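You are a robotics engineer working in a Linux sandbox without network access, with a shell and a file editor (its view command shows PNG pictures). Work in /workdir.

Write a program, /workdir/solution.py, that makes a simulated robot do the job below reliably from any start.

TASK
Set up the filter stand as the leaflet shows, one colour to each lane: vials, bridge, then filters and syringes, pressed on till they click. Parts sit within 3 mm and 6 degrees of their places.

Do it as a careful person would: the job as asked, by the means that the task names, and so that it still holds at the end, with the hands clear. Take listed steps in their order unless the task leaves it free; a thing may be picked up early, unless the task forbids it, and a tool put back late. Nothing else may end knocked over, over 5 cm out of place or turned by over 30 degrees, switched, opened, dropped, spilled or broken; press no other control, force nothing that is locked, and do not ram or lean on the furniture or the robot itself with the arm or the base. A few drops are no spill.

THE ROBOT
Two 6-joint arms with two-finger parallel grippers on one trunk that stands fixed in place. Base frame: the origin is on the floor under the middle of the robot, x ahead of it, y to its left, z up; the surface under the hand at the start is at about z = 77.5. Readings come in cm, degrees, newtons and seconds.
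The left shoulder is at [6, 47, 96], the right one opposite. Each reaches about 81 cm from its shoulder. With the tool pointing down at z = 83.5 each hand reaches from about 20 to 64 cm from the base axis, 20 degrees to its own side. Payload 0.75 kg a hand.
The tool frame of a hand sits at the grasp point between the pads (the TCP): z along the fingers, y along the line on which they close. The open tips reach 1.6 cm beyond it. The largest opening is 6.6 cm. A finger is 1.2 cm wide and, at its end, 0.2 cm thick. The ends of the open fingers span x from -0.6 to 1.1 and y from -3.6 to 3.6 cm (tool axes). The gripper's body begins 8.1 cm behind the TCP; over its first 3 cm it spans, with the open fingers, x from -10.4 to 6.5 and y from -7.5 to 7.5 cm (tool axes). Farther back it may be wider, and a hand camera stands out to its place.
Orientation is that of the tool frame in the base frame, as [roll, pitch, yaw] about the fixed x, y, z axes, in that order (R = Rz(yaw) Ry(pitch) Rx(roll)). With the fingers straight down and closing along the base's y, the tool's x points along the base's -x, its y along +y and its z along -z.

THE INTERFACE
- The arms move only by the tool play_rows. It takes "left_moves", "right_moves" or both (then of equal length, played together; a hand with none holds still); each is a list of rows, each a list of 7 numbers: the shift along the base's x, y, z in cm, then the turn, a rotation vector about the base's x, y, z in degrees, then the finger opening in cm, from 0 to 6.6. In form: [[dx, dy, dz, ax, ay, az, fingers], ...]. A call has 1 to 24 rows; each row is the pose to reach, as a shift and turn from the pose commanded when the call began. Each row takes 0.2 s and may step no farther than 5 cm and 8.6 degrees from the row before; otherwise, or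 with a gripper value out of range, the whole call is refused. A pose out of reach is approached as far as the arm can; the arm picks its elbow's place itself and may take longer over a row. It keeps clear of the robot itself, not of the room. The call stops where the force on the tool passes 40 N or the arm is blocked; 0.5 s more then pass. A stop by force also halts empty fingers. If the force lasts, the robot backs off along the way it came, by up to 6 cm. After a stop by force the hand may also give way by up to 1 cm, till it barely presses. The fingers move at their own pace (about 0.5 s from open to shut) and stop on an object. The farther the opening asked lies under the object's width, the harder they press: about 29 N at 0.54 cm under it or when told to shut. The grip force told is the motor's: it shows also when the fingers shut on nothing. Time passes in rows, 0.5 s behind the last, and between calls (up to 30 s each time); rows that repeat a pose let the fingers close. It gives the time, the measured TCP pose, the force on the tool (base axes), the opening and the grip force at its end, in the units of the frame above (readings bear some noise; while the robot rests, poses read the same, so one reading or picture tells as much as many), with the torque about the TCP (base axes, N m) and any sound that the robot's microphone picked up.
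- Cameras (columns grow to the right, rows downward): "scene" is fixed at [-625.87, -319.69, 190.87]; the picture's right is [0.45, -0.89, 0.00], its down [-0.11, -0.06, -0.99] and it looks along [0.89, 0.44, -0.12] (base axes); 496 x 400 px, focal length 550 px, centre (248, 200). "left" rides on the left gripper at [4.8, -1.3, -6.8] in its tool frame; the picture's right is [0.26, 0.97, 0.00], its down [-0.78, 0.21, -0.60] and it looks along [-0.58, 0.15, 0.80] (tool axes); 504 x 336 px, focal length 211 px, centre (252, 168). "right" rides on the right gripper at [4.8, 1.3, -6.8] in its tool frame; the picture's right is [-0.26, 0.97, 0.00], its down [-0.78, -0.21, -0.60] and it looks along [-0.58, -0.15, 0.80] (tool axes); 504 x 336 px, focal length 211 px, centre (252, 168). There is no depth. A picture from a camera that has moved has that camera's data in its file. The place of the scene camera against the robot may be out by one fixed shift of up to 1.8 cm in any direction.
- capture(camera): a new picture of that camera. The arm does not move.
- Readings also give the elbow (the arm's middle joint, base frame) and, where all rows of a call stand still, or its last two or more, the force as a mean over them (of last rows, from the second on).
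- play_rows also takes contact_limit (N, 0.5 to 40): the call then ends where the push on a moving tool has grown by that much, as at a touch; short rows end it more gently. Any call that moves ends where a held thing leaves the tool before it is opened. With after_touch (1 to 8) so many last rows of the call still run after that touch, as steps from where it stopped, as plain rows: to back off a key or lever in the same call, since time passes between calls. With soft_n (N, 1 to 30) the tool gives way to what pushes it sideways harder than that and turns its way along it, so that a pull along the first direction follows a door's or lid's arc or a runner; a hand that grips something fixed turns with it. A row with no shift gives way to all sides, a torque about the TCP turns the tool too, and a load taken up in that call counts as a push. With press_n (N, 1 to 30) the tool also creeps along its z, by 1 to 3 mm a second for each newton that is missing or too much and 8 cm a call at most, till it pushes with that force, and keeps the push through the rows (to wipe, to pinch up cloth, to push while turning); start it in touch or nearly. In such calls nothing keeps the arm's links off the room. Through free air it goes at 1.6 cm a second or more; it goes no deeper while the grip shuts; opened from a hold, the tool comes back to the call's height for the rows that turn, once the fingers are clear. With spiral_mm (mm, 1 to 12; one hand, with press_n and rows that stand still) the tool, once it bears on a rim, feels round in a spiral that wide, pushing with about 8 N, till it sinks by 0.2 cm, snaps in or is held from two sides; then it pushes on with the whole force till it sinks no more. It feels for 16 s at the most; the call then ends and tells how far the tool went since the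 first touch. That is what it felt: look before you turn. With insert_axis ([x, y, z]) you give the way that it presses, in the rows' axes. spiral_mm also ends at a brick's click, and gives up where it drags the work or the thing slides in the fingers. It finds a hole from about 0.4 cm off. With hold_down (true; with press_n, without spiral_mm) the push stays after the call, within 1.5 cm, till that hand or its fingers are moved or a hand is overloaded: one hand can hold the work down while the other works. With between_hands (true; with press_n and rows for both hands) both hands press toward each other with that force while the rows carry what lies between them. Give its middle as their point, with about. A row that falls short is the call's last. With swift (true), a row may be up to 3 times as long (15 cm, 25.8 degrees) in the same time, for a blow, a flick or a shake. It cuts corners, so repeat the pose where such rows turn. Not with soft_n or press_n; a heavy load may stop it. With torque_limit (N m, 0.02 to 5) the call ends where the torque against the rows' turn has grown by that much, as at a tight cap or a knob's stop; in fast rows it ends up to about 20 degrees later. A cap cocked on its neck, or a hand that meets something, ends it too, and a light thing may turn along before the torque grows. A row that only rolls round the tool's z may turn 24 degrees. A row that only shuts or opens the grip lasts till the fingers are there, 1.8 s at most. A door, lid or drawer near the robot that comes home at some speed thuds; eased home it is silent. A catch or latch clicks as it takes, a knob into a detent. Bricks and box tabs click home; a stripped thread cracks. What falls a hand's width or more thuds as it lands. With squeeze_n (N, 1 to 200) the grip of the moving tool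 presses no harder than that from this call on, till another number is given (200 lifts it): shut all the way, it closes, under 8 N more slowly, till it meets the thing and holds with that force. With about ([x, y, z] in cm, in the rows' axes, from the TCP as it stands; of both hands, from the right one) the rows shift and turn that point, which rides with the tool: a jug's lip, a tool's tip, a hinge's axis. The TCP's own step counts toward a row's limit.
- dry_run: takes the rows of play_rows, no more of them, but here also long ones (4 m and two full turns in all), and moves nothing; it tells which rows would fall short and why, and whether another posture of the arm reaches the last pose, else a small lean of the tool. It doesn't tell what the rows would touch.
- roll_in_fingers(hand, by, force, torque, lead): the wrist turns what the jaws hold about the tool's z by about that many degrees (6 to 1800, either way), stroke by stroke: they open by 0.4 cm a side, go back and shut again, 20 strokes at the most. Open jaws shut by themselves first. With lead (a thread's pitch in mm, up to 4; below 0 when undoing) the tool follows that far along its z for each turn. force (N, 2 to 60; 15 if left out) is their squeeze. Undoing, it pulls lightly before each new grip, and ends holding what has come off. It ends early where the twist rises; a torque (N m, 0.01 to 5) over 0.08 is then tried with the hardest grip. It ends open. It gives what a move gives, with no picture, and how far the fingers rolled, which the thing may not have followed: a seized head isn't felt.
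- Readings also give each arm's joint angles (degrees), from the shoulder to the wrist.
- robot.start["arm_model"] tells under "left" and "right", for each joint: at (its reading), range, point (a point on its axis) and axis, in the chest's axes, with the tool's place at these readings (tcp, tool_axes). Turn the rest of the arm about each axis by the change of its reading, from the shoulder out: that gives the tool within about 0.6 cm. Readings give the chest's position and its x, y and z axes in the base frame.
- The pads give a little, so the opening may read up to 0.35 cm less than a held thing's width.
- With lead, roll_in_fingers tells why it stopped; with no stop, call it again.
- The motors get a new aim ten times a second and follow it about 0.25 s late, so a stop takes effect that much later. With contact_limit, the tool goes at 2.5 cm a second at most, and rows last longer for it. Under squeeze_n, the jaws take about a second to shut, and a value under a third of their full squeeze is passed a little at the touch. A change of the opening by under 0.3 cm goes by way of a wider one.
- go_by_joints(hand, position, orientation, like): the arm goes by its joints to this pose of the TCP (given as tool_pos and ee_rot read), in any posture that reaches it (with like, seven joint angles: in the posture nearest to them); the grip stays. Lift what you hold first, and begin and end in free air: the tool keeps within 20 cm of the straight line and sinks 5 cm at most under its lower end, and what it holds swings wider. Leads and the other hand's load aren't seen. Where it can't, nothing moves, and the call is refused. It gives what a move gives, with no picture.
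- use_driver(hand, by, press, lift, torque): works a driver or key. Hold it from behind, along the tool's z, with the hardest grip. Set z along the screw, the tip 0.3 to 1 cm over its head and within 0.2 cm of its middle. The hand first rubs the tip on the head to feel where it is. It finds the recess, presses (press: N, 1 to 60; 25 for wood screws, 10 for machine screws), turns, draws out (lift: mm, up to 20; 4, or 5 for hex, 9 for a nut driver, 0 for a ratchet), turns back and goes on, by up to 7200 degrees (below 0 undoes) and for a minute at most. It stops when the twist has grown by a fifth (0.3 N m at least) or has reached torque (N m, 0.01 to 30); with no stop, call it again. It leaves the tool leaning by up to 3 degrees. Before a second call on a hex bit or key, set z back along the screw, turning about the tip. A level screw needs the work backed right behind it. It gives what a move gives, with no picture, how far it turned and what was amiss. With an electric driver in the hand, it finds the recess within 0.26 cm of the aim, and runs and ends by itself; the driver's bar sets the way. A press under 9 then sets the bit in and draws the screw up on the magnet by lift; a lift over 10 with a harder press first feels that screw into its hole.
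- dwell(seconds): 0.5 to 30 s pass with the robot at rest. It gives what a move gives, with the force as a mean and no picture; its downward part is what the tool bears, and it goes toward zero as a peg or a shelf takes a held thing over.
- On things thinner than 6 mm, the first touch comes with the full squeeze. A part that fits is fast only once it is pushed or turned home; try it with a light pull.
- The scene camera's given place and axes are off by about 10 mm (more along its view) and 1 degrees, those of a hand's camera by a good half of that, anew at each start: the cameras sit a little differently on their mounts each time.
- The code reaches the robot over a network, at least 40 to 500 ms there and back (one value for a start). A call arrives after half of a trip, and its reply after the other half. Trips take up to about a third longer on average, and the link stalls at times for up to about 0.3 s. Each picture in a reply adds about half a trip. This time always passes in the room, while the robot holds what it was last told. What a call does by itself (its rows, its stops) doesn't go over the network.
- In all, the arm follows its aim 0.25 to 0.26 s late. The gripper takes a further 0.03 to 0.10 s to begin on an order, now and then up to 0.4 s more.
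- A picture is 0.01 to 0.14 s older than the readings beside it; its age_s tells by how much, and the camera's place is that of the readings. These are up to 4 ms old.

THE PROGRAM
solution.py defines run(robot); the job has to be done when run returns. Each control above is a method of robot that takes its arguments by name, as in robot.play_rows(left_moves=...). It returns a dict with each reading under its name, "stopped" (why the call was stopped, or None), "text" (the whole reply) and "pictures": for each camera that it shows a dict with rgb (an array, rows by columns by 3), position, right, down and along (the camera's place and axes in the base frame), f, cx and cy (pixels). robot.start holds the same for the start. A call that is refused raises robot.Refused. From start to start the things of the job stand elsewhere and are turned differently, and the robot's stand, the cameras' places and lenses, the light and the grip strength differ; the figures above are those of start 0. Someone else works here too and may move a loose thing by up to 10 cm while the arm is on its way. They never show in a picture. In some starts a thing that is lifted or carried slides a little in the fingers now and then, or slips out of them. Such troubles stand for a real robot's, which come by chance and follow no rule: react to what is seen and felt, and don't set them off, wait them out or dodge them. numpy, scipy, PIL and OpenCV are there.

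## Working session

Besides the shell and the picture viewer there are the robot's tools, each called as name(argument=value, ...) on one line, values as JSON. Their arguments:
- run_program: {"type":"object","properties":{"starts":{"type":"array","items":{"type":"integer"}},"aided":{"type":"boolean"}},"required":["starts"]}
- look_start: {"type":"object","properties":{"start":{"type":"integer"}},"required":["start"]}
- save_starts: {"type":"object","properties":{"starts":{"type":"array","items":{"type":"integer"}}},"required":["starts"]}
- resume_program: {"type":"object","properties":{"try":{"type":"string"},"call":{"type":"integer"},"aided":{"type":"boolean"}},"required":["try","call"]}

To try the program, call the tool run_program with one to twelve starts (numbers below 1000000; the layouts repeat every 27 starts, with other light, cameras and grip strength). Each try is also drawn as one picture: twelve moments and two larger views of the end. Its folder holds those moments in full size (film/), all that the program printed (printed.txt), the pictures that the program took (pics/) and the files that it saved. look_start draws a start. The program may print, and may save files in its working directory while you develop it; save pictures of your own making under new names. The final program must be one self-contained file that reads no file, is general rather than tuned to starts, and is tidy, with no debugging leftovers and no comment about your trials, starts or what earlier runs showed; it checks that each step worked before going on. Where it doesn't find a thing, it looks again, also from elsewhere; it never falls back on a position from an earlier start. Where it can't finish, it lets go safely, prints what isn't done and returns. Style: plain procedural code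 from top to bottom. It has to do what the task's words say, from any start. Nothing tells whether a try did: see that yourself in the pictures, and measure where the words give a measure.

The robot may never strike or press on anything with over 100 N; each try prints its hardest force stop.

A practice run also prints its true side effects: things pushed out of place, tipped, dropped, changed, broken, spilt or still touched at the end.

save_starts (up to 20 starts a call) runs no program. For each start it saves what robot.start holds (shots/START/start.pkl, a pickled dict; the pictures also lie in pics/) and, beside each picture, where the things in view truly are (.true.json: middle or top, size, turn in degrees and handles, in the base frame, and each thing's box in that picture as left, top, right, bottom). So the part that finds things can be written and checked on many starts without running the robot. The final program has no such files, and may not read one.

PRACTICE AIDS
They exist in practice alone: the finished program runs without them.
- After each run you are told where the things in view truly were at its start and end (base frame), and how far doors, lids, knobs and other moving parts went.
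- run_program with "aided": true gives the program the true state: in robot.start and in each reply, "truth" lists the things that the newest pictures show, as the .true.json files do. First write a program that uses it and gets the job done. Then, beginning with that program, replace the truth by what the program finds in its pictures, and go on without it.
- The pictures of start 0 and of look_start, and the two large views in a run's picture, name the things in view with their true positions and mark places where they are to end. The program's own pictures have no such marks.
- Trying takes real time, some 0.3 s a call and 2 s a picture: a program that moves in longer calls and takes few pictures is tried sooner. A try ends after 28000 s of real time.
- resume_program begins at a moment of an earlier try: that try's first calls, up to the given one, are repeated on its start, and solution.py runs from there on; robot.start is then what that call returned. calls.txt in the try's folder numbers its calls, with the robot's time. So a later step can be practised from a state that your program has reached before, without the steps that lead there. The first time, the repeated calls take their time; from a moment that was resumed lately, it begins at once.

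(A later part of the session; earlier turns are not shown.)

```bash
cd /workdir && cat src/f_plan.py
```

```text
# ---------------------------------------------------------------- keeping clear of things

OTHER = {'left': 'right', 'right': 'left'}
LENS = np.array(list(itertools.product((-1, 1), repeat=3))) @ ry(-36).T + [5.3, 0, -7.85]
BODY = {h: [box(2.9, 7.5, -11.4, -8.1, -.2), hull(np.r_[LENS, [[2.6, 0, -8], [2.6, 0, -10]]] - [0, 1.4 * SIDE[h], 0]),
            box(4, 2.6, -13.6, -9, -7), box(3.8, 3.8, -23, -11)] for h in SIDE}
BODY_POINTS = {h: np.r_[cloud(BODY[h])[::4], BODY[h][1][3]] for h in SIDE}
LIMB = 5.0
MARGINS = np.array([5, 1, 5, 5, 5, 5])
HOME = (21, 31, 108, -40, 4)


def view_pose(h, view):
    x, y, z, az, tilt = view
    return np.array([x, y * SIDE[h], z], float), tool_rot(az * SIDE[h], tilt)


def placed(points, pose):
    return points @ pose[1].T + pose[0]


def placed_planes(planes, pose):
    normals = planes[:, :3] @ pose[1].T
    return np.c_[normals, planes[:, 3] - normals @ pose[0]]


def backed(pose, back, up, aside=0.0):
    """A jaw pose drawn back along the fingers, raised and shifted along the closing line."""
    return pose[0] + pose[1] @ [0, aside, -back] + up * UP, pose[1]


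def surroundings(h, skip=None, other=None):
    """What a hand has to keep clear of. The other hand is where it is, or at the pose and opening given."""
    things = [(where(name), THINGS[name]['kind']) for name in known() if root(name) != h and name != skip]
    pose, opening = other or (jaw(OTHER[h]), ARMS[OTHER[h]]['opening'])
    links = chain(OTHER[h], joints(OTHER[h], *pose))[2]
    limbs = np.concatenate([np.linspace(a, b, 12) for a, b in (links[1:3], links[2:4])])
    points = np.concatenate([placed(CLOUDS[kind], at) for at, kind in things]
                            + [placed(solid[3], pose) for solid in BODY[OTHER[h]] + fingers(opening, 9.6)] + [limbs])
    boxes = [placed_planes(solid[0], at) for at, kind in things for solid in SOLIDS[kind] if len(solid[0]) == 6]
    far = max(placed(CLOUDS[THINGS[name]['kind']], where(name))[:, 0].max() for name in known() if name != 'monitor' and not fallen(where(name)))
    return dict(points=points, radii=np.r_[np.zeros(len(points) - len(limbs)), np.full(len(limbs), LIMB)],
                boxes=np.array(boxes).reshape(-1, 6, 4), far=max(far, 58), least=.12, costs={})


def outfit(opening, load=None):
    """The fingers, and the thing that they carry, as solids and points in the jaw frame."""
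    solids = fingers(opening, 9.6)
    planes, points = [solid[0] for solid in solids], [finger_corners(opening, s, back) for s in (-1, 1) for back in (0, 3, 6)]
    if load is not None:
        pose, kind = THINGS[load]['pose'], THINGS[load]['kind']
        planes += [placed_planes(solid[0], pose) for solid in SOLIDS[kind]]
        points += [placed(CLOUDS[kind][::3], pose)]
    return planes, np.concatenate(points)


def gaps(h, pose, worn, scene):
    """Room left beside the hand and under it (cm). Body and forearm count double, as they are less well known."""
    local = (scene['points'] - pose[0]) @ pose[1]
    near = abs(local + [0, 0, 3]).max(1) < 24
    local, radii = local[near], scene['radii'][near]
    beside = [((local @ planes[:, :3].T + planes[:, 3]).max(1) - radii).min(initial=9) for planes in [s[0] for s in BODY[h]] + worn[0]]
    elbow, wrist = chain(h, joints(h, *pose))[2][2:4]
    offsets, along = scene['points'] - elbow, wrist - elbow
    offsets = offsets - np.clip(offsets @ along / FORE ** 2, 0, 1)[:, None] * along
    limb = (np.sqrt((offsets ** 2).sum(1)) - scene['radii']).min() - LIMB
    P = placed(np.r_[worn[1], BODY_POINTS[h]], pose)
    under = np.minimum(P[:, 2] - TABLE, (scene['boxes'][..., :3] @ P.T + scene['boxes'][..., 3:]).max(1).min(0, initial=9))
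    body = under[len(worn[1]):].min(), (scene['far'] + 3 + .3 * (P[:, 2] - TABLE) - P[:, 0]).min()
    return min((min(limb, *beside[:4], *body) - .3) / 2, *beside[4:]), under[:len(worn[1])].min()


def strain(h, pose):
    """How awkward the arm's posture is at a jaw pose; infinite where the pose is out of reach."""
    cal = ARMS[h]['cal']
    true = joints(h, pose[0] - cal[12:15], pose[1])
    q = true - cal[:6] - cal[6:12] * loads(h, true)
    if min(true[2], q[2]) < 20 or q[4] < 15 or (q < LIMITS[:, 0] + MARGINS).any() or (q > LIMITS[:, 1] - MARGINS).any():
        return np.inf
    excess = np.maximum(0, [(q[1] - 60) / 3, (48 - true[2]) / 10, (32 - q[4]) / 10, (q[4] - 105) / 10,
                            (abs(q[5]) - 140) / 15, (abs(q[3]) - 100) / 25])
    return float(excess @ excess + (q[3] / 70) ** 2)


# ---------------------------------------------------------------- choosing holds and ways

# z: height of the grip on the thing; depth: how far behind that the TCP stays; width: what the shut fingers read;
# wide and loose: openings to take it and to let go; up: rise while drawing back; lift: rise till it is free;
# laid: the tilts at which a fallen thing may be laid down again
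GRIPS = {
    'vial': dict(z=4.3, depth=.3, width=2.4, wide=4.8, loose=3.7, up=2, lift=3,
                 tilts=(35, 20, 46, 5, 55, 41, 28, 63), laid=(93,)),
    'bridge': dict(z=2.4, depth=.1, width=3.17, wide=5.2, loose=4.6, up=2, lift=4,
                   tilts=(20, 5, 28, -12, 38, -28, 46, -38), laid=(90,)),
    'filter': dict(z=2.0, depth=.6, width=3.16, wide=4.3, loose=4.1, up=2, lift=3,
                   tilts=(25, 36, 12, 45, 51, 57), laid=(35, 60, 141)),
    'syringe': dict(z=5.7, depth=.3, width=1.54, wide=3.6, loose=3.2, up=0, lift=5.5,
                    tilts=(50, 59, 42, 68, 79), laid=(87,)),
}
# Grips on a fallen thing, all but the first only for getting it out of a tight place: point, turn, depth, width, wide
FALLEN_GRIPS = {
    'vial': [([0, 0, 3.9], EYE, .75, 2.5, 4.6), ([0, 0, 1.6], EYE, .75, 2.6, 3.8), ([0, 0, 2.9], turn([90, 0, 0]), .75, 5.5, 6.6)],
    'bridge': [([x, 0, 3.3], rz(az), 1.1, .85, 2.8) for x in LANES[1:3] for az in (-90, 90)],
    'filter': [([0, 0, 1.45], EYE, .8, 3.16, 4.3), ([0, 0, 2.4], EYE, 1.2, .85, 2.2)],
    'syringe': [([0, 0, 5.9], EYE, 1.0, 1.54, 3.4), ([0, 0, 2.5], EYE, 1.0, 1.54, 2.7), ([0, 0, 10.5], EYE, 1.1, .9, 2.2)],
}
WORST, DETOUR = 50.0, 9.0
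FAILURES = []


def make_hold(cost, tilt, point, R, depth, width, wide):
    """A way to hold a thing: the cost of fitting it so, the jaws' pose in its frame, and the openings."""
    R = R @ tool_rot(0, tilt)
    return dict(cost=cost, pose=(point - R @ [.25, 0, depth], R), width=width, wide=wide)


def upright_hold(kind, tilt, cost=0.0, x=0.0, az=0.0):
    grip = GRIPS[kind]
    return make_hold(cost, tilt, [x, 0, grip['z'] + .07 * max(0, tilt - 63)], rz(az), grip['depth'], grip['width'], grip['wide'])


def roomy(kind, holds):
    """Those holds in which the thing doesn't touch the hand's body, the best first."""
    def room(hold):
        points = placed(CLOUDS[kind], invert(hold['pose']))
        return min((points @ solid[0][:, :3].T + solid[0][:, 3]).max(1).min() for h in SIDE for solid in BODY[h])
    return sorted((hold for hold in holds if room(hold) > .6), key=lambda hold: hold['cost'])


def upright_holds(kind):
    tilts = list(enumerate(GRIPS[kind]['tilts']))
    if kind != 'bridge':
        return [upright_hold(kind, tilt, .4 * k + max(0, tilt - 60) / 4) for k, tilt in tilts]
    return roomy(kind, [upright_hold(kind, tilt, .3 * k + (x / 3.2) ** 2, x, az) for k, tilt in tilts
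                        for x in (0, -3, 3, -6, 6, -9.3, 9.3) for az in (0, 180)])


def fallen_holds(kind):
    least, most = min(GRIPS[kind]['tilts']), max(GRIPS[kind]['tilts'])
    return roomy(kind, [make_hold(np.inf if k or kind == 'bridge' else 2 + abs(tilt - np.clip(tilt, least, most)) / 4, tilt, *grip)
                        for k, grip in enumerate(FALLEN_GRIPS[kind]) for tilt in range(-175, 180, 10)])


HOLDS = {kind: upright_holds(kind) for kind in GRIPS}
ALL_HOLDS = {kind: HOLDS[kind] + fallen_holds(kind) for kind in GRIPS}
# The freedom in taking or seating a thing, with its cost: round parts may be turned, the bridge may lean a little
TWISTS = {kind: [(0, rz(angle)) for angle in range(-180, 180, 8)] for kind in GRIPS}
TWISTS['bridge'] = [(1.5 * abs(angle), turn([angle, 0, 0])) for angle in (0, -1.5, 1.5, -3, 3)]


def applied(pose, twist, hold):
    return compose((pose[0], pose[1] @ twist), hold)


def best_twist(h, kind, pose, hold, opening, scene):
    """The cheapest way to come with a hold to a thing at this pose, grip or let go there, and leave: cost, twist."""
    key = kind, opening, np.r_[pose[0], pose[1].ravel(), hold[0], hold[1].ravel()].tobytes()
    if key not in scene['costs']:
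        grip, options, best = GRIPS[kind], [], (np.inf, None)
        stops = (0, .5), (0, grip['lift']), (4, grip['up']), (2, grip['up'] / 2)
        for cost, twist in TWISTS[kind]:
            jaws = applied(pose, twist, hold)
            if abs(jaws[1][2, 1]) < .25 and jaws[1][2, 2] < .3 and strain(h, backed(jaws, *stops[0])) < WORST:
                poses = [backed(jaws, *stop) for stop in stops]
                options.append((cost + 100 * jaws[1][2, 1] ** 2 + max(strain(h, at) for at in poses[:3]), twist, poses))
        worn = outfit(opening) if options else None
        for cost, twist, poses in sorted(options, key=lambda option: option[0]):
            least, total = np.full(2, 9.0), cost
            for at in poses:
                if total < best[0]:
                    least = np.minimum(least, gaps(h, at, worn, scene))
                    total = cost + 8 * (np.maximum(0, [1.3, .45] - least) ** 2).sum() if least.min() > scene['least'] else np.inf
            if total < best[0]:
                best = total, twist
        scene['costs'][key] = best
    return scene['costs'][key]


def plan_carry(name, start, goal, scenes, limit):
    """The best way to carry a thing from one pose to another: cost, hand, twist for taking it, number of the hold."""
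    kind, best = THINGS[name]['kind'], (limit, None, None, None)
    for (k, hold), h in itertools.product(enumerate(HOLDS[kind]), ARMS):
        cost = hold['cost'] + 4 * FAILURES.count((name, h, k))
        cost += best_twist(h, kind, goal, hold['pose'], GRIPS[kind]['loose'], scenes[h])[0] if cost < best[0] else np.inf
        if cost < best[0]:
            here, twist = best_twist(h, kind, start, hold['pose'], hold['wide'], scenes[h])
            if cost + here < best[0]:
                best = cost + here, h, twist, k
    return best


def seat(name):
    """Where a part belongs: what it sits on, its pose on that, and how far under the mouth that lies."""
    kind, colour = THINGS[name]['kind'], THINGS[name]['colour']
    if kind == 'bridge':
        return 'stand', (7.1 * UP, EYE), 3.0
    if kind == 'syringe':
        return COLOURS[colour] + ' filter', (2.13 * UP, EYE), .67
    if kind == 'filter':
        return 'bridge', (np.array([LANES[colour], 0, 2.85]), EYE), .75
    return 'stand', (np.array([LANES[colour], 0, .65]), EYE), 1.25


def seat_pose(place):
    return compose(where(place[0]), place[1])


def bare_spots(name, tilt=0):
    """Poses at which a part would rest on bare table at this tilt, the handiest first."""
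    kind = THINGS[name]['kind']
    others = [other for other in known() if other != name and root(other) not in ARMS]
    taken = cKDTree(np.concatenate([placed(CLOUDS[THINGS[other]['kind']], where(other)) for other in others])[:, :2])
    middle, spots = (where(name)[0] + where('stand')[0])[:2] / 2, []
    for spot in np.argwhere(np.ones_like(BARE[::4, ::4])) * 4 + BARE_CORNER:
        for yaw in range(0, 360, 30) if tilt or kind == 'bridge' else [0]:
            pose = lying(kind, spot, yaw, tilt, MIDDLES[kind][0])
            points = placed(CLOUDS[kind][::3], pose)[:, :2]
            cells = (points - BARE_CORNER).round().astype(int)
            if (cells >= 0).all() and (cells < BARE.shape).all() and BARE[tuple(cells.T)].all():
                room = taken.query(points)[0].min()
                if room > 2.5:
                    spots.append((norm(spot - middle) + 40 / room, pose))
    return [pose for _, pose in sorted(spots, key=lambda spot: spot[0])]


def spare_seats(name):
    """Where a part may wait for another hand or hold: an empty hole of its block, or bare table."""
    kind = THINGS[name]['kind']
    if kind + ' block' not in THINGS:
        return [(None, pose, 0.0) for pose in bare_spots(name)]
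    places = [(kind + ' block', (np.array([x, 0, REST[kind]]), EYE), 1.0 if kind == 'filter' else 3.0) for x in SLOTS]
    return [place for place in places if place[0] in known()
            and all(norm(where(other)[0] - seat_pose(place)[0]) > 2 for other in known([kind]) if other != name)]


def plan_route(name):
    """The next carry on a part's best route to its seat: the route's cost, hand, twist, hold, and the seat to go to."""
    kind, start, goal = THINGS[name]['kind'], where(name), seat_pose(seat(name))
    scenes = {h: surroundings(h, name, (view_pose(OTHER[h], HOME), 6.6)) for h in ARMS}
    best = *plan_carry(name, start, goal, scenes, WORST), seat(name)
    if best[0] > DETOUR + 5 and plan_carry(name, start, start, scenes, 2 * WORST)[1] and plan_carry(name, goal, goal, scenes, 2 * WORST)[1]:
        tried = 0
        for place in spare_seats(name):
            second = plan_carry(name, seat_pose(place), goal, scenes, best[0] - DETOUR)
            first = plan_carry(name, start, seat_pose(place), scenes, best[0] - DETOUR - second[0])
            if first[1] and second[1]:
                best = DETOUR + first[0] + second[0], *first[1:], place
            tried += best[1] is not None
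            if tried > (60 if kind == 'bridge' else 6):
                break
    return best


def plan_righting(name):
    """As plan_route, for a fallen part. Its route may also lead over handier ways of lying on the table."""
    kind, holds = THINGS[name]['kind'], ALL_HOLDS[THINGS[name]['kind']]
    scenes = {h: surroundings(h, name, (view_pose(OTHER[h], HOME), 6.6)) for h in ARMS}
    first = {}
    for (k, hold), h in itertools.product(enumerate(holds), ARMS):
        cost, twist = best_twist(h, kind, where(name), hold['pose'], hold['wide'], dict(scenes[h], least=-.1, costs={}))
        first[h, k] = cost + 4 * FAILURES.count((name, h, k)) + 6 * np.isinf(hold['cost']), twist
    moves = [(h, k) for rank, (h, k) in enumerate(sorted(first, key=lambda move: first[move][0]))
             if rank < 20 or holds[k]['cost'] < np.inf or kind == 'bridge']
    places = [seat(name)] + spare_seats(name)[:36 if kind == 'bridge' else 4]
    places += [(None, pose, 0.0) for tilt in GRIPS[kind]['laid'] for pose in bare_spots(name, tilt)[:48]]
    costs = np.array([[best_twist(h, kind, pose, holds[k]['pose'], holds[k]['wide'], scenes[h])[0] for h, k in moves]
                      for pose in map(seat_pose, places)])
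    costs[0] += [holds[k]['cost'] for h, k in moves]
    onward = np.r_[0, np.full(len(places) - 1, np.inf)]
    for _ in range(3):
        onward[1:] = DETOUR + (costs[1:] + (costs + onward[:, None]).min(0)).min(1)
    total = costs + onward[:, None] + [first[move][0] for move in moves]
    i, j = np.unravel_index(total.argmin(), total.shape)
    return total[i, j], moves[j][0] if total[i, j] < np.inf else None, first[moves[j]][1], moves[j][1], places[i]


def best_order(names):
    """An order of fitting these parts in which none stands in the way of another."""
    queue, seen = [(0.0, [])], set()
    while len(queue[0][1]) < len(names):
        cost, order = heapq.heappop(queue)
        if frozenset(order) not in seen:
            seen.add(frozenset(order))
            real = {name: THINGS[name] for name in order}
            THINGS.update({name: dict(THINGS[name], on=seat(name)[0], pose=seat(name)[1]) for name in order})
            for name in set(names) - set(order):
                heapq.heappush(queue, (cost + plan_route(name)[0] - 5, order + [name]))
            THINGS.update(real)
    return queue[0][1]


def room_along(h, stops, worn, scene, ends):
    """By how much a way through these joint readings keeps the room wanted, and the least room on it."""
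    path = [q for a, b in zip(stops, stops[1:]) for q in between(h, a, b, 2.5, 8)]
    poses = [true_pose(h, q, ARMS[h]['cal']) for q in stops[:1] + path]
    run = np.cumsum([max(norm(gap[:3]), norm(gap[3:]) / 6) for gap in map(pose_gap, poses, poses[1:])])
    room = np.array([min(gaps(h, pose, worn, scene)) for pose in poses[1:]])
    wanted = np.minimum(2, np.minimum(.7 * ends[0] + .12 * (run - 4).clip(0), .7 * ends[1] + .12 * (run[-1] - run - 4).clip(0)))
    return (room - wanted).min(), room.min() - min(.2, *ends)


def find_way(h, goal):
    """Joint readings at which to stop on a clear way to the goal: lifted by the shoulder, or by way of home."""
    arm = ARMS[h]
    worn, scene = outfit(max(arm['opening'], arm['grip']), carried(h)), surroundings(h)
    start, home = arm['q'], aim(h, *view_pose(h, HOME), arm['cal'])
    ends = [min(gaps(h, true_pose(h, q, arm['cal']), worn, scene)) for q in (start, goal)]

    def lifted(q, rise):
        reach = norm((chain(h, q)[0] - shoulder(h))[:2])
        return [q - [0, min(35, np.degrees(rise / reach)), 0, 0, 0, 0]] if rise else []
    best = -np.inf, None
    rises = sorted(((a, b) for a in (0, 5, 11, 19) for b in (0, 5, 11, 19)), key=sum)
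    for middle in ([], [home]):
        for a, b in rises:
            stops = [start] + lifted(start, a) + middle + lifted(goal, b) + [goal]
            margin, room = room_along(h, stops, worn, scene, ends)
            if margin >= 0:
                return stops
            if room >= 0 and margin > best[0]:
                best = margin, stops
    return best[1] if ends[1] > 0 else None


def carried(h):
    return next((name for name in known() if THINGS[name]['on'] == h), None)


def travel(h, pose):
    arm = ARMS[h]
    if not arm['exact']:
        synchronise(h)
    stops = find_way(h, aim(h, *pose, arm['cal'])) if np.isfinite(strain(h, pose)) else None
    return stops is not None and follow(h, eased(h, stops))


def eased(h, stops):
    path = []
    for a, b in zip(stops, stops[1:]):
        n = 1 + int(np.ceil(1.3 * len(between(h, a, b, 4.5, 8))))
        t = np.arange(1, n + 1) / n
        path += [a + (b - a) * v for v in t - .11 * np.sin(2 * np.pi * t)]
    return path
```

```bash
cd /workdir && cat src/a_kin.py src/b_shape.py src/c_fit.py
```

```text
import heapq
import itertools
import re

import numpy as np
import cv2
from scipy.spatial import ConvexHull, cKDTree
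from scipy.spatial.transform import Rotation as Rot

SIDE = {'left': 1.0, 'right': -1.0}
UPPER, CRANK, FORE, HAND = 30.0, 5.955, 30.0, 19.975
LONG = float(np.hypot(UPPER, CRANK))
LIMITS = np.array([[-170, 170], [-100, 68], [8, 172], [-168, 168], [-100, 121], [-168, 168]])
TABLE = 77.5
UP = np.array([0.0, 0.0, 1.0])
EYE = np.eye(3)


def rz(a):
    c, s = np.cos(np.radians(a)), np.sin(np.radians(a))
    return np.array([[c, -s, 0], [s, c, 0], [0, 0, 1.0]])


def ry(a):
    c, s = np.cos(np.radians(a)), np.sin(np.radians(a))
    return np.array([[c, 0, s], [0, 1.0, 0], [-s, 0, c]])


def turn(v):
    return cv2.Rodrigues(np.radians(np.asarray(v, float)))[0]


def unturn(R):
    return Rot.from_matrix(R).as_rotvec(degrees=True)


def wrap(a):
    return (a + 180) % 360 - 180


def norm(v):
    return float(np.linalg.norm(v))


def bearing(v):
    return float(np.degrees(np.arctan2(v[1], v[0])))


def shoulder(h):
    return np.array([6.0, 47 * SIDE[h], 96.0])


def tool_rot(az, tilt):
    """Fingers leaning by tilt from straight down toward the bearing az, closing level."""
    return rz(az) @ ry(-tilt) @ np.diag([-1.0, 1.0, -1.0])


def chain(h, q):
    """TCP, tool axes, and the points and axes of the six joints."""
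    s = -SIDE[h]
    R0 = rz(s * q[0])
    R1 = R0 @ ry(q[1])
    R2 = R1 @ ry(q[2])
    R3 = R2 @ rz(s * q[3])
    R = R3 @ ry(q[4]) @ rz(s * q[5])
    base = shoulder(h)
    elbow = base + R1 @ [CRANK, 0, UPPER]
    wrist = elbow + FORE * R2[:, 2]
    points = np.array([base, base, elbow, wrist, wrist, wrist])
    axes = np.array([s * UP, R0[:, 1], R0[:, 1], s * R2[:, 2], R3[:, 1], s * R[:, 2]])
    return wrist + HAND * R[:, 2], R, points, axes


def jacobian(h, q):
    """Shift (cm) and turn (degrees) of the tool for a degree of each joint."""
    p, R, points, axes = chain(h, q)
    return np.vstack([np.radians(np.cross(axes, p - points)).T, axes.T])


def joints(h, p, R):
    s = -SIDE[h]
    w = p - R[:, 2] * HAND - shoulder(h)
    az = bearing(w)
    bend = np.arccos(np.clip((w @ w - LONG ** 2 - FORE ** 2) / (2 * LONG * FORE), -1, 1))
    crank = np.degrees(np.arctan2(CRANK, UPPER))
    q1 = np.degrees(np.arctan2(np.hypot(w[0], w[1]), w[2])
                    - np.arctan2(FORE * np.sin(bend), LONG + FORE * np.cos(bend))) - crank
    q2 = np.degrees(bend) + crank
    M = (rz(az) @ ry(q1 + q2)).T @ R
    a, c = bearing(M[:, 2]), bearing([-M[2, 0], M[2, 1]])
    b = np.degrees(np.arccos(np.clip(M[2, 2], -1, 1)))
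    return np.array([s * az, q1, q2, s * a, b, s * c])


def loads(h, q):
    """How much of the arm's weight bears on each joint."""
    p, R, points, axes = chain(h, q)
    arm = p - 12 * R[:, 2] - points
    return (axes[:, 1] * arm[:, 0] - axes[:, 0] * arm[:, 1]) / [1, 50, 30, 8, 8, 8]


def true_pose(h, q, cal):
    """Where the jaws really are at the joint readings q: offsets, sag, base shift, jaw offset."""
    p, R = chain(h, q + cal[:6] + cal[6:12] * loads(h, q))[:2]
    return p + cal[12:15] + R @ cal[15:18], R @ turn(cal[18:21])


def aim(h, p, R, cal):
    """The joint readings at which the jaws really are at p, R."""
    a, A = p, R
    for _ in range(4):
        q = joints(h, a, A)
        b, B = true_pose(h, q, cal)
        a, A = a + p - b, R @ B.T @ A
    return joints(h, a, A)


# ---------------------------------------------------------------- shapes of the things

COLOURS = ['red', 'yellow', 'green', 'blue']
BRIGHT, DARK = 4, 5
CHANNELS = np.array([[.92, -.58, -.58], [.5, .5, -1.0], [-.58, .92, -.58], [-.68, -.48, .92],
                     [1 / 3, 1 / 3, 1 / 3], [-1 / 3, -1 / 3, -1 / 3]], np.float32)
D = dict(pitch=5.0, slot=5.2, pin=11.3, plate=1.9, sa=12.83, sb=4.82, well=1.49, pw=1.6, py0=-4.3, py1=-2.1,
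         deck=2.82, ba=12.61, bb=1.61, bw=1.6, bh=1.4, eye=.43, port=3.6,
         vr=1.42, v0=1.33, v1=4.52, fr=1.645, f0=1.0, f1=1.9, ff=.09, fz=1.9, fw=1.05, f2=2.8,
         sr=.875, s0=4.874, s1=8.455, rod=.54, s2=9.3, s3=11.877, thumb=.928, s4=12.11,
         pr=.764, p0=3.694, br=.852, b0=.986, tr=.213, t0=.07, ka=10.62, kb=3.22, fb=2.0, yb=4.8)
LANES = (np.arange(4) - 1.5) * D['pitch']
SLOTS = (np.arange(4) - 1.5) * D['slot']


def hull(points):
    """A convex solid: its planes, middle, radius and points."""
    points = np.array(points, float)
    middle = (points.min(0) + points.max(0)) / 2
    planes = np.unique(ConvexHull(points).equations.round(6), axis=0)
    return planes, middle, np.linalg.norm(points - middle, axis=1).max(), points


def span(a, b):
    return np.linspace(a, b, 2 + int(norm(np.subtract(b, a))))


def hexahedron(corners):
    corners = np.array(corners, float)
    wires = [span(corners[i], corners[i + k]) for k in (1, 2, 4) for i in range(8) if not i & k]
    return (*hull(corners)[:3], np.concatenate(wires))


def box(a, b, z0, z1, x=0.0, y=0.0):
    return hexahedron([[x + i * a, y + j * b, z] for i in (-1, 1) for j in (-1, 1) for z in (z0, z1)])


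def rod(r, z0, z1, x=0.0):
    return hull([[x + r * np.cos(a), r * np.sin(a), z] for a in np.arange(16) * np.pi / 8 for z in span(z0, z1)])


def cloud(solids):
    points = np.concatenate([solid[3] for solid in solids])
    return points[np.unique(np.round(points / .7), axis=0, return_index=True)[1]]


SOLIDS = {
    'stand': [box(12.85, 4.85, 0, 1.88)] + [rod(r, 1.9, z, x) for x in (-11.3, 11.3) for r, z in ((.75, 7.2), (.4, 10.1))],
    'bridge': [box(12.6, 1.6, 2.0, 2.82)] + [box(1.3, 1.6, 0, 2.0, x) for x in (-11.3, 11.3)] + [rod(.5, 2.8, 3.6, x) for x in LANES],
    'vial': [rod(1.4, 1.4, 4.5), rod(1.4, 0, 5.7)],
    'filter': [rod(1.57, 1.15, 1.9), rod(.5, 1.8, 2.8), rod(.2, 0, 1.0)],
    'syringe': [rod(.84, 4.9, 8.4), rod(.44, 8.2, 12.0), rod(.8, 12.0, 12.1), rod(.7, 1.2, 3.7), rod(1.3, 8.8, 9.05),
                rod(.84, 1.1, 4.9), rod(.2, 0, 1.0)],
    'filter block': [box(10.6, 3.2, 0, 2.0)],
    'syringe block': [box(10.6, 3.2, 0, 4.8)],
    'monitor': [box(18.3, 3.2, 4.5, 36.3, 0, .5), box(10, 9.8, 0, 2.5, 0, 2.8)],
}
CLOUDS = {kind: cloud(solids) for kind, solids in SOLIDS.items()}


def side(a, b, n, inward, channel):
    """Edge samples: points, tangents, the way into the feature, and the colour channel it shows in."""
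    a, b = np.array(a, float), np.array(b, float)
    t = .12 + .76 * (np.arange(n) + .5) / n
    return a + t[:, None] * (b - a), np.tile((b - a) / norm(b - a), (n, 1)), np.tile(np.array(inward, float), (n, 1)), np.full(n, channel)


def frame(x0, x1, y0, y1, z, channel, n=6, m=6):
    return [side([x0, y0, z], [x1, y0, z], n, [0, 1, 0], channel), side([x0, y1, z], [x1, y1, z], n, [0, -1, 0], channel),
            side([x0, y0, z], [x0, y1, z], m, [1, 0, 0], channel), side([x1, y0, z], [x1, y1, z], m, [-1, 0, 0], channel)]


def ring(x, z, r, n, channel, way=1):
    a = np.arange(n) * 2 * np.pi / n
    u = np.c_[np.cos(a), np.sin(a), 0 * a]
    return [x, 0, z] + r * u, np.cross(UP, u), -way * u, np.full(n, channel)


def drum(r, z0, z1, channel, eye, n=40, m=8, ends=(0, 1), capped=True):
    """The outline of an upright cylinder, or of a mere sleeve, as seen from eye."""
    out = []
    for end in ends:
        z = (z0, z1)[end]
        P, T, I, K = ring(0, z, r, n, channel)
        wall = ((P - eye) * I).sum(1) > 0
        cap = capped and (eye[2] > z if end else eye[2] < z)
        I = I if cap else np.tile(UP * (-1 if end else 1), (n, 1))
        out.append([v[wall != cap] for v in (P, T, I, K)])
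    d = np.hypot(eye[0], eye[1])
    for s in (-1, 1) if d > 1.05 * r else ():
        a = np.arctan2(eye[1], eye[0]) + s * np.arccos(r / d)
        u = np.array([np.cos(a), np.sin(a), 0])
        out.append(side(r * u + z0 * UP, r * u + z1 * UP, m, -u, channel))
    return out


def rounded(parts, fillet, eye):
    """An outline grown by the radius of its rounded edges."""
    P, T, I, K = (np.concatenate(v) for v in zip(*parts))
    n = np.cross(T, P - eye)
    n *= -np.sign((n * I).sum(1))[:, None] / np.linalg.norm(n, axis=1, keepdims=True)
    return [(P + fillet * n, T, -n, K)]


def slab(a, b, z, eye):
    """The outline of a white block on the dark table."""
    out = []
    for u, v in (([a, 0, 0], [0, b, 0]), ([-a, 0, 0], [0, b, 0]), ([0, b, 0], [a, 0, 0]), ([0, -b, 0], [a, 0, 0])):
        u, v = np.array(u), np.array(v)
        near = (eye - u) @ u > 0
        lift = 0 if near else z
        out.append(side(u - v + lift * UP, u + v + lift * UP, int(2.5 * norm(v)), UP if near else -u / norm(u), BRIGHT))
    return out


def outline(kind, colour, eye):
    if kind == 'stand':
        parts = frame(-D['sa'], D['sa'], -D['sb'], D['sb'], D['plate'], BRIGHT, 24, 10)
        for k, x in enumerate(LANES):
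            parts += frame(x - D['pw'], x + D['pw'], D['py0'], D['py1'], D['plate'] + .04, k)
            parts.append(ring(x, D['plate'], D['well'], 20, DARK))
    elif kind == 'bridge':
        parts = frame(-D['ba'], D['ba'], -D['bb'], D['bb'], D['deck'], BRIGHT, 24, 4)
        parts += [ring(x, D['deck'], D['eye'], 12, DARK) for x in (-D['pin'], D['pin'])]
        for k, x in enumerate(LANES):
            parts += frame(x - D['bw'], x + D['bw'], -D['bh'], D['bh'], D['deck'] + .02, k)
    elif kind == 'vial':
        parts = drum(D['vr'], D['v0'], D['v1'], colour, eye, 48, 12, capped=False)
    elif kind == 'filter':
        parts = rounded(drum(D['fr'] - D['ff'], D['f0'] + D['ff'], D['f1'] - D['ff'], colour, eye, 56, 3), D['ff'], eye)
        if eye[2] > D['f1'] + .15 * np.hypot(eye[0], eye[1]):
            parts.append(ring(0, D['fz'], D['fw'], 24, colour, -1))
    elif kind == 'syringe':
        parts = drum(D['sr'], D['s0'], D['s1'], colour, eye, 24, 14, (0, 1) if eye[2] < D['s1'] else (0,), False)
        parts += drum(D['rod'], D['s2'], D['s3'], colour, eye, 0, 10, ())
        parts += drum(D['thumb'], D['s3'], D['s4'], colour, eye, 28, 1)
        parts += drum(D['pr'], D['p0'], 4.5, DARK, eye, 20, 0, (0,), False)
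        parts += drum(D['br'], D['b0'], 4.5, BRIGHT, eye, 24, 12, (0,), False)
        parts += drum(D['tr'], D['t0'], .7, BRIGHT, eye, 10, 3, (0,), False)
    else:
        z, r = (D['fb'], .6) if kind == 'filter block' else (D['yb'], .98)
        parts = slab(D['ka'], D['kb'], z, eye) + [ring(x, z, r, 16, DARK) for x in SLOTS]
    return [np.concatenate(v) for v in zip(*parts)]


def finger_corners(opening, s, back):
    """Inner and outer corners of one finger, so far behind its end, in the jaw frame."""
    y = opening / 2
    return np.array([[x, s * (y + w), 1.51 - back] for x in (-.249 - .357 * back, .74 + .202 * back)
                     for w in (.007 + .099 * back, .192 + .436 * back)])


def fingers(opening, length):
    return [hexahedron(np.r_[finger_corners(opening, s, 0), finger_corners(opening, s, length)]) for s in (-1, 1)]


def finger_outline(opening):
    parts = []
    for s in (-1, 1):
        tip, mid, far = (finger_corners(opening, s, back) for back in (0, 4.2, 5.5))
        if opening > 2.5:
            parts += [side(tip[0], far[0], 24, [.3, s, 0], DARK), side(tip[0], tip[2], 8, [0, s, -1], DARK)]
        parts.append(side(tip[3], mid[3], 24, [-1, 0, -.2], DARK))
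    return [np.concatenate(v) for v in zip(*parts)]


def hidden(eye, points, solids, slack):
    """Which points lie behind one of the solids, these grown by slack."""
    out = np.zeros(len(points), bool)
    rays = points - eye
    length = (rays ** 2).sum(1)
    for planes, middle, radius, _ in solids:
        t = np.clip(rays @ (middle - eye) / length, 0, 1)
        near = np.flatnonzero(((eye + t[:, None] * rays - middle) ** 2).sum(1) < (radius + max(slack, 0)) ** 2)
        if len(near):
            gap = planes[:, :3] @ eye + planes[:, 3] - slack
            rate = rays[near] @ planes[:, :3].T
            t = -gap / np.where(abs(rate) < 1e-9, 1e-9, rate)
            enter = np.where(rate <= -1e-9, t, 0).max(1)
            leave = np.where(rate > -1e-9, t, 1).min(1)
            out[near] |= np.maximum(enter, 0) < np.minimum(leave, 1 - .25 / np.sqrt(length[near]))
    return out


# ---------------------------------------------------------------- fitting shapes to pictures

EDGE_BIAS, FAINTEST = .15, 3.5


def project(Y, lens):
    return Y[:, :2] / np.maximum(Y[:, 2:], .3) * lens[0] + lens[1:]


def in_picture(u, depth, margin=4):
    return (depth > 1) & (u[:, 0] > margin) & (u[:, 0] < 503 - margin) & (u[:, 1] > margin) & (u[:, 1] < 335 - margin)


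def edge_normals(edges, t, R, lens):
    P, T, I = (v @ R.T for v in edges[:3])
    P = P + t
    u = project(P, lens)
    along, inward = project(P + .01 * T, lens) - u, project(P + .01 * I, lens) - u
    n = np.c_[along[:, 1], -along[:, 0]]
    n /= np.linalg.norm(n, axis=1, keepdims=True) + 1e-12
    return P, u, n * -np.sign((n * inward).sum(1))[:, None]


def peak(values, weights):
    """Where each row has its weighted maximum, between the samples, and how high that is."""
    j = np.argmax((values * weights)[:, 1:-1], 1) + 1
    k = np.arange(len(j))
    a, b, c = values[k, j - 1], values[k, j], values[k, j + 1]
    return j + np.clip(.5 * (a - c) / np.minimum(a - 2 * b + c, -1e-6), -1, 1), np.where((b >= a) & (b >= c), b, 0)


def edge_offsets(img, u, n, channel, width):
    """How far out along each normal the feature's edge lies (px), by its colour and by its light, and its strength."""
    s = np.arange(-width - 3, width + 3.01, .5)
    at = (u[:, None] + n[:, None] * s[None, :, None]).astype(np.float32)
    across = np.c_[-n[:, 1], n[:, 0]].astype(np.float32)
    profile = sum(cv2.remap(img, at[..., 0] + k * across[:, :1], at[..., 1] + k * across[:, 1:], cv2.INTER_CUBIC,
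                            borderMode=cv2.BORDER_REPLICATE) for k in (-.7, 0, .7)) / 3
    coded, linear = (v[:, :-4] + 2 * v[:, 1:-3] - 2 * v[:, 3:-1] - v[:, 4:] for v in (profile / 4, profile ** 2))
    s = s[2:-2]
    drop = np.einsum('nsk,nk->ns', coded, CHANNELS[channel])
    j, strength = peak(drop, np.exp(-.5 * (s / (width + .5)) ** 2) * (abs(s) <= width + .01))
    near = abs(np.arange(len(s)) - j[:, None]) <= 2.5
    step = (linear * near[..., None]).sum(1)
    exact, height = peak(np.einsum('nsk,nk->ns', linear, step), near)
    return s[0] + .5 * j, s[0] + .5 * np.where(height > 0, exact, j), strength


def pose_gap(a, b):
    """The shift (cm) and turn (degrees) from pose a to pose b, in a's axes."""
    return np.r_[(b[0] - a[0]) @ a[1], np.degrees(cv2.Rodrigues(a[1].T @ b[1])[0].ravel())]


def nudge(a, d):
    return a[0] + a[1] @ d[:3], a[1] @ turn(d[3:])


def compose(a, b):
    return a[0] + a[1] @ b[0], a[1] @ b[1]


def invert(a):
    return -a[0] @ a[1], a[1].T


def carry(b):
    """How a nudge of a pose shows in the pose b that rides on it."""
    A = np.zeros((6, 6))
    A[:3, :3] = A[3:, 3:] = b[1].T
    A[:3, 3:] = b[1].T @ np.radians(np.cross(EYE, b[0]).T)
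    return A


def edge_slopes(edges, rel, lens):
    """Where edge samples show, their outward normals, and how far a nudge of the pose moves them out (px)."""
    P, u, n = edge_normals(edges, *rel, lens)
    z = np.maximum(P[:, 2:], .3)
    g = (np.c_[n, -(n * P[:, :2]).sum(1, keepdims=True) / z] * lens[0] / z) @ rel[1]
    return u, n, np.c_[g, np.radians(np.cross(edges[0], g))], in_picture(u, P[:, 2])


def fit(pic, edges_at, rel, cov, width, prior=None):
    """Moves the pose rel (thing in camera) till the edges lie on the picture's. Gives None if too little shows."""
    prior = rel if prior is None else prior
    firm = np.linalg.inv(cov)
    widths = np.r_[np.geomspace(width, 1.5, int(2.5 + 2.5 * np.log(width))), 1.5]
    for step, width in enumerate(widths):
        if step in (0, len(widths) // 2):
            edges = edges_at(rel)
            if len(edges[0]) < 12:
                return None
        u, n, J, seen = edge_slopes(edges, rel, pic['lens'])
        rough, off, strength = edge_offsets(pic['img'], u, n, edges[3], width)
        w = (seen & (strength > FAINTEST)) / (1 + (off / (.3 * width)) ** 2) ** 2 / max(.45, .3 * width) ** 2
        J = np.c_[J, edges[3][:, None] == np.arange(6)]
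        A, b = J.T @ (J * w[:, None]), J.T @ (w * off)
        bias = A[:6, 6:] / (np.diag(A)[6:] + EDGE_BIAS ** -2)
        info, pull = A[:6, :6] - bias @ A[6:, :6], b[:6] - bias @ b[6:]
        last = rel
        rel = nudge(rel, np.linalg.solve(info + firm, pull - firm @ pose_gap(prior, rel)))
    if seen.sum() < 12:
        return None
    good = seen & (strength > FAINTEST) & (abs(rough) < max(1, .05 * pic['lens'][0] / norm(rel[0])))
    tinted = seen & (edges[3] < BRIGHT)
    return dict(rel=rel, at=last, info=info, pull=pull, count=int(good.sum()), share=good.sum() / seen.sum(),
                tinted=int(tinted.sum()), match=good[tinted if tinted.sum() > 8 else seen].mean())
```

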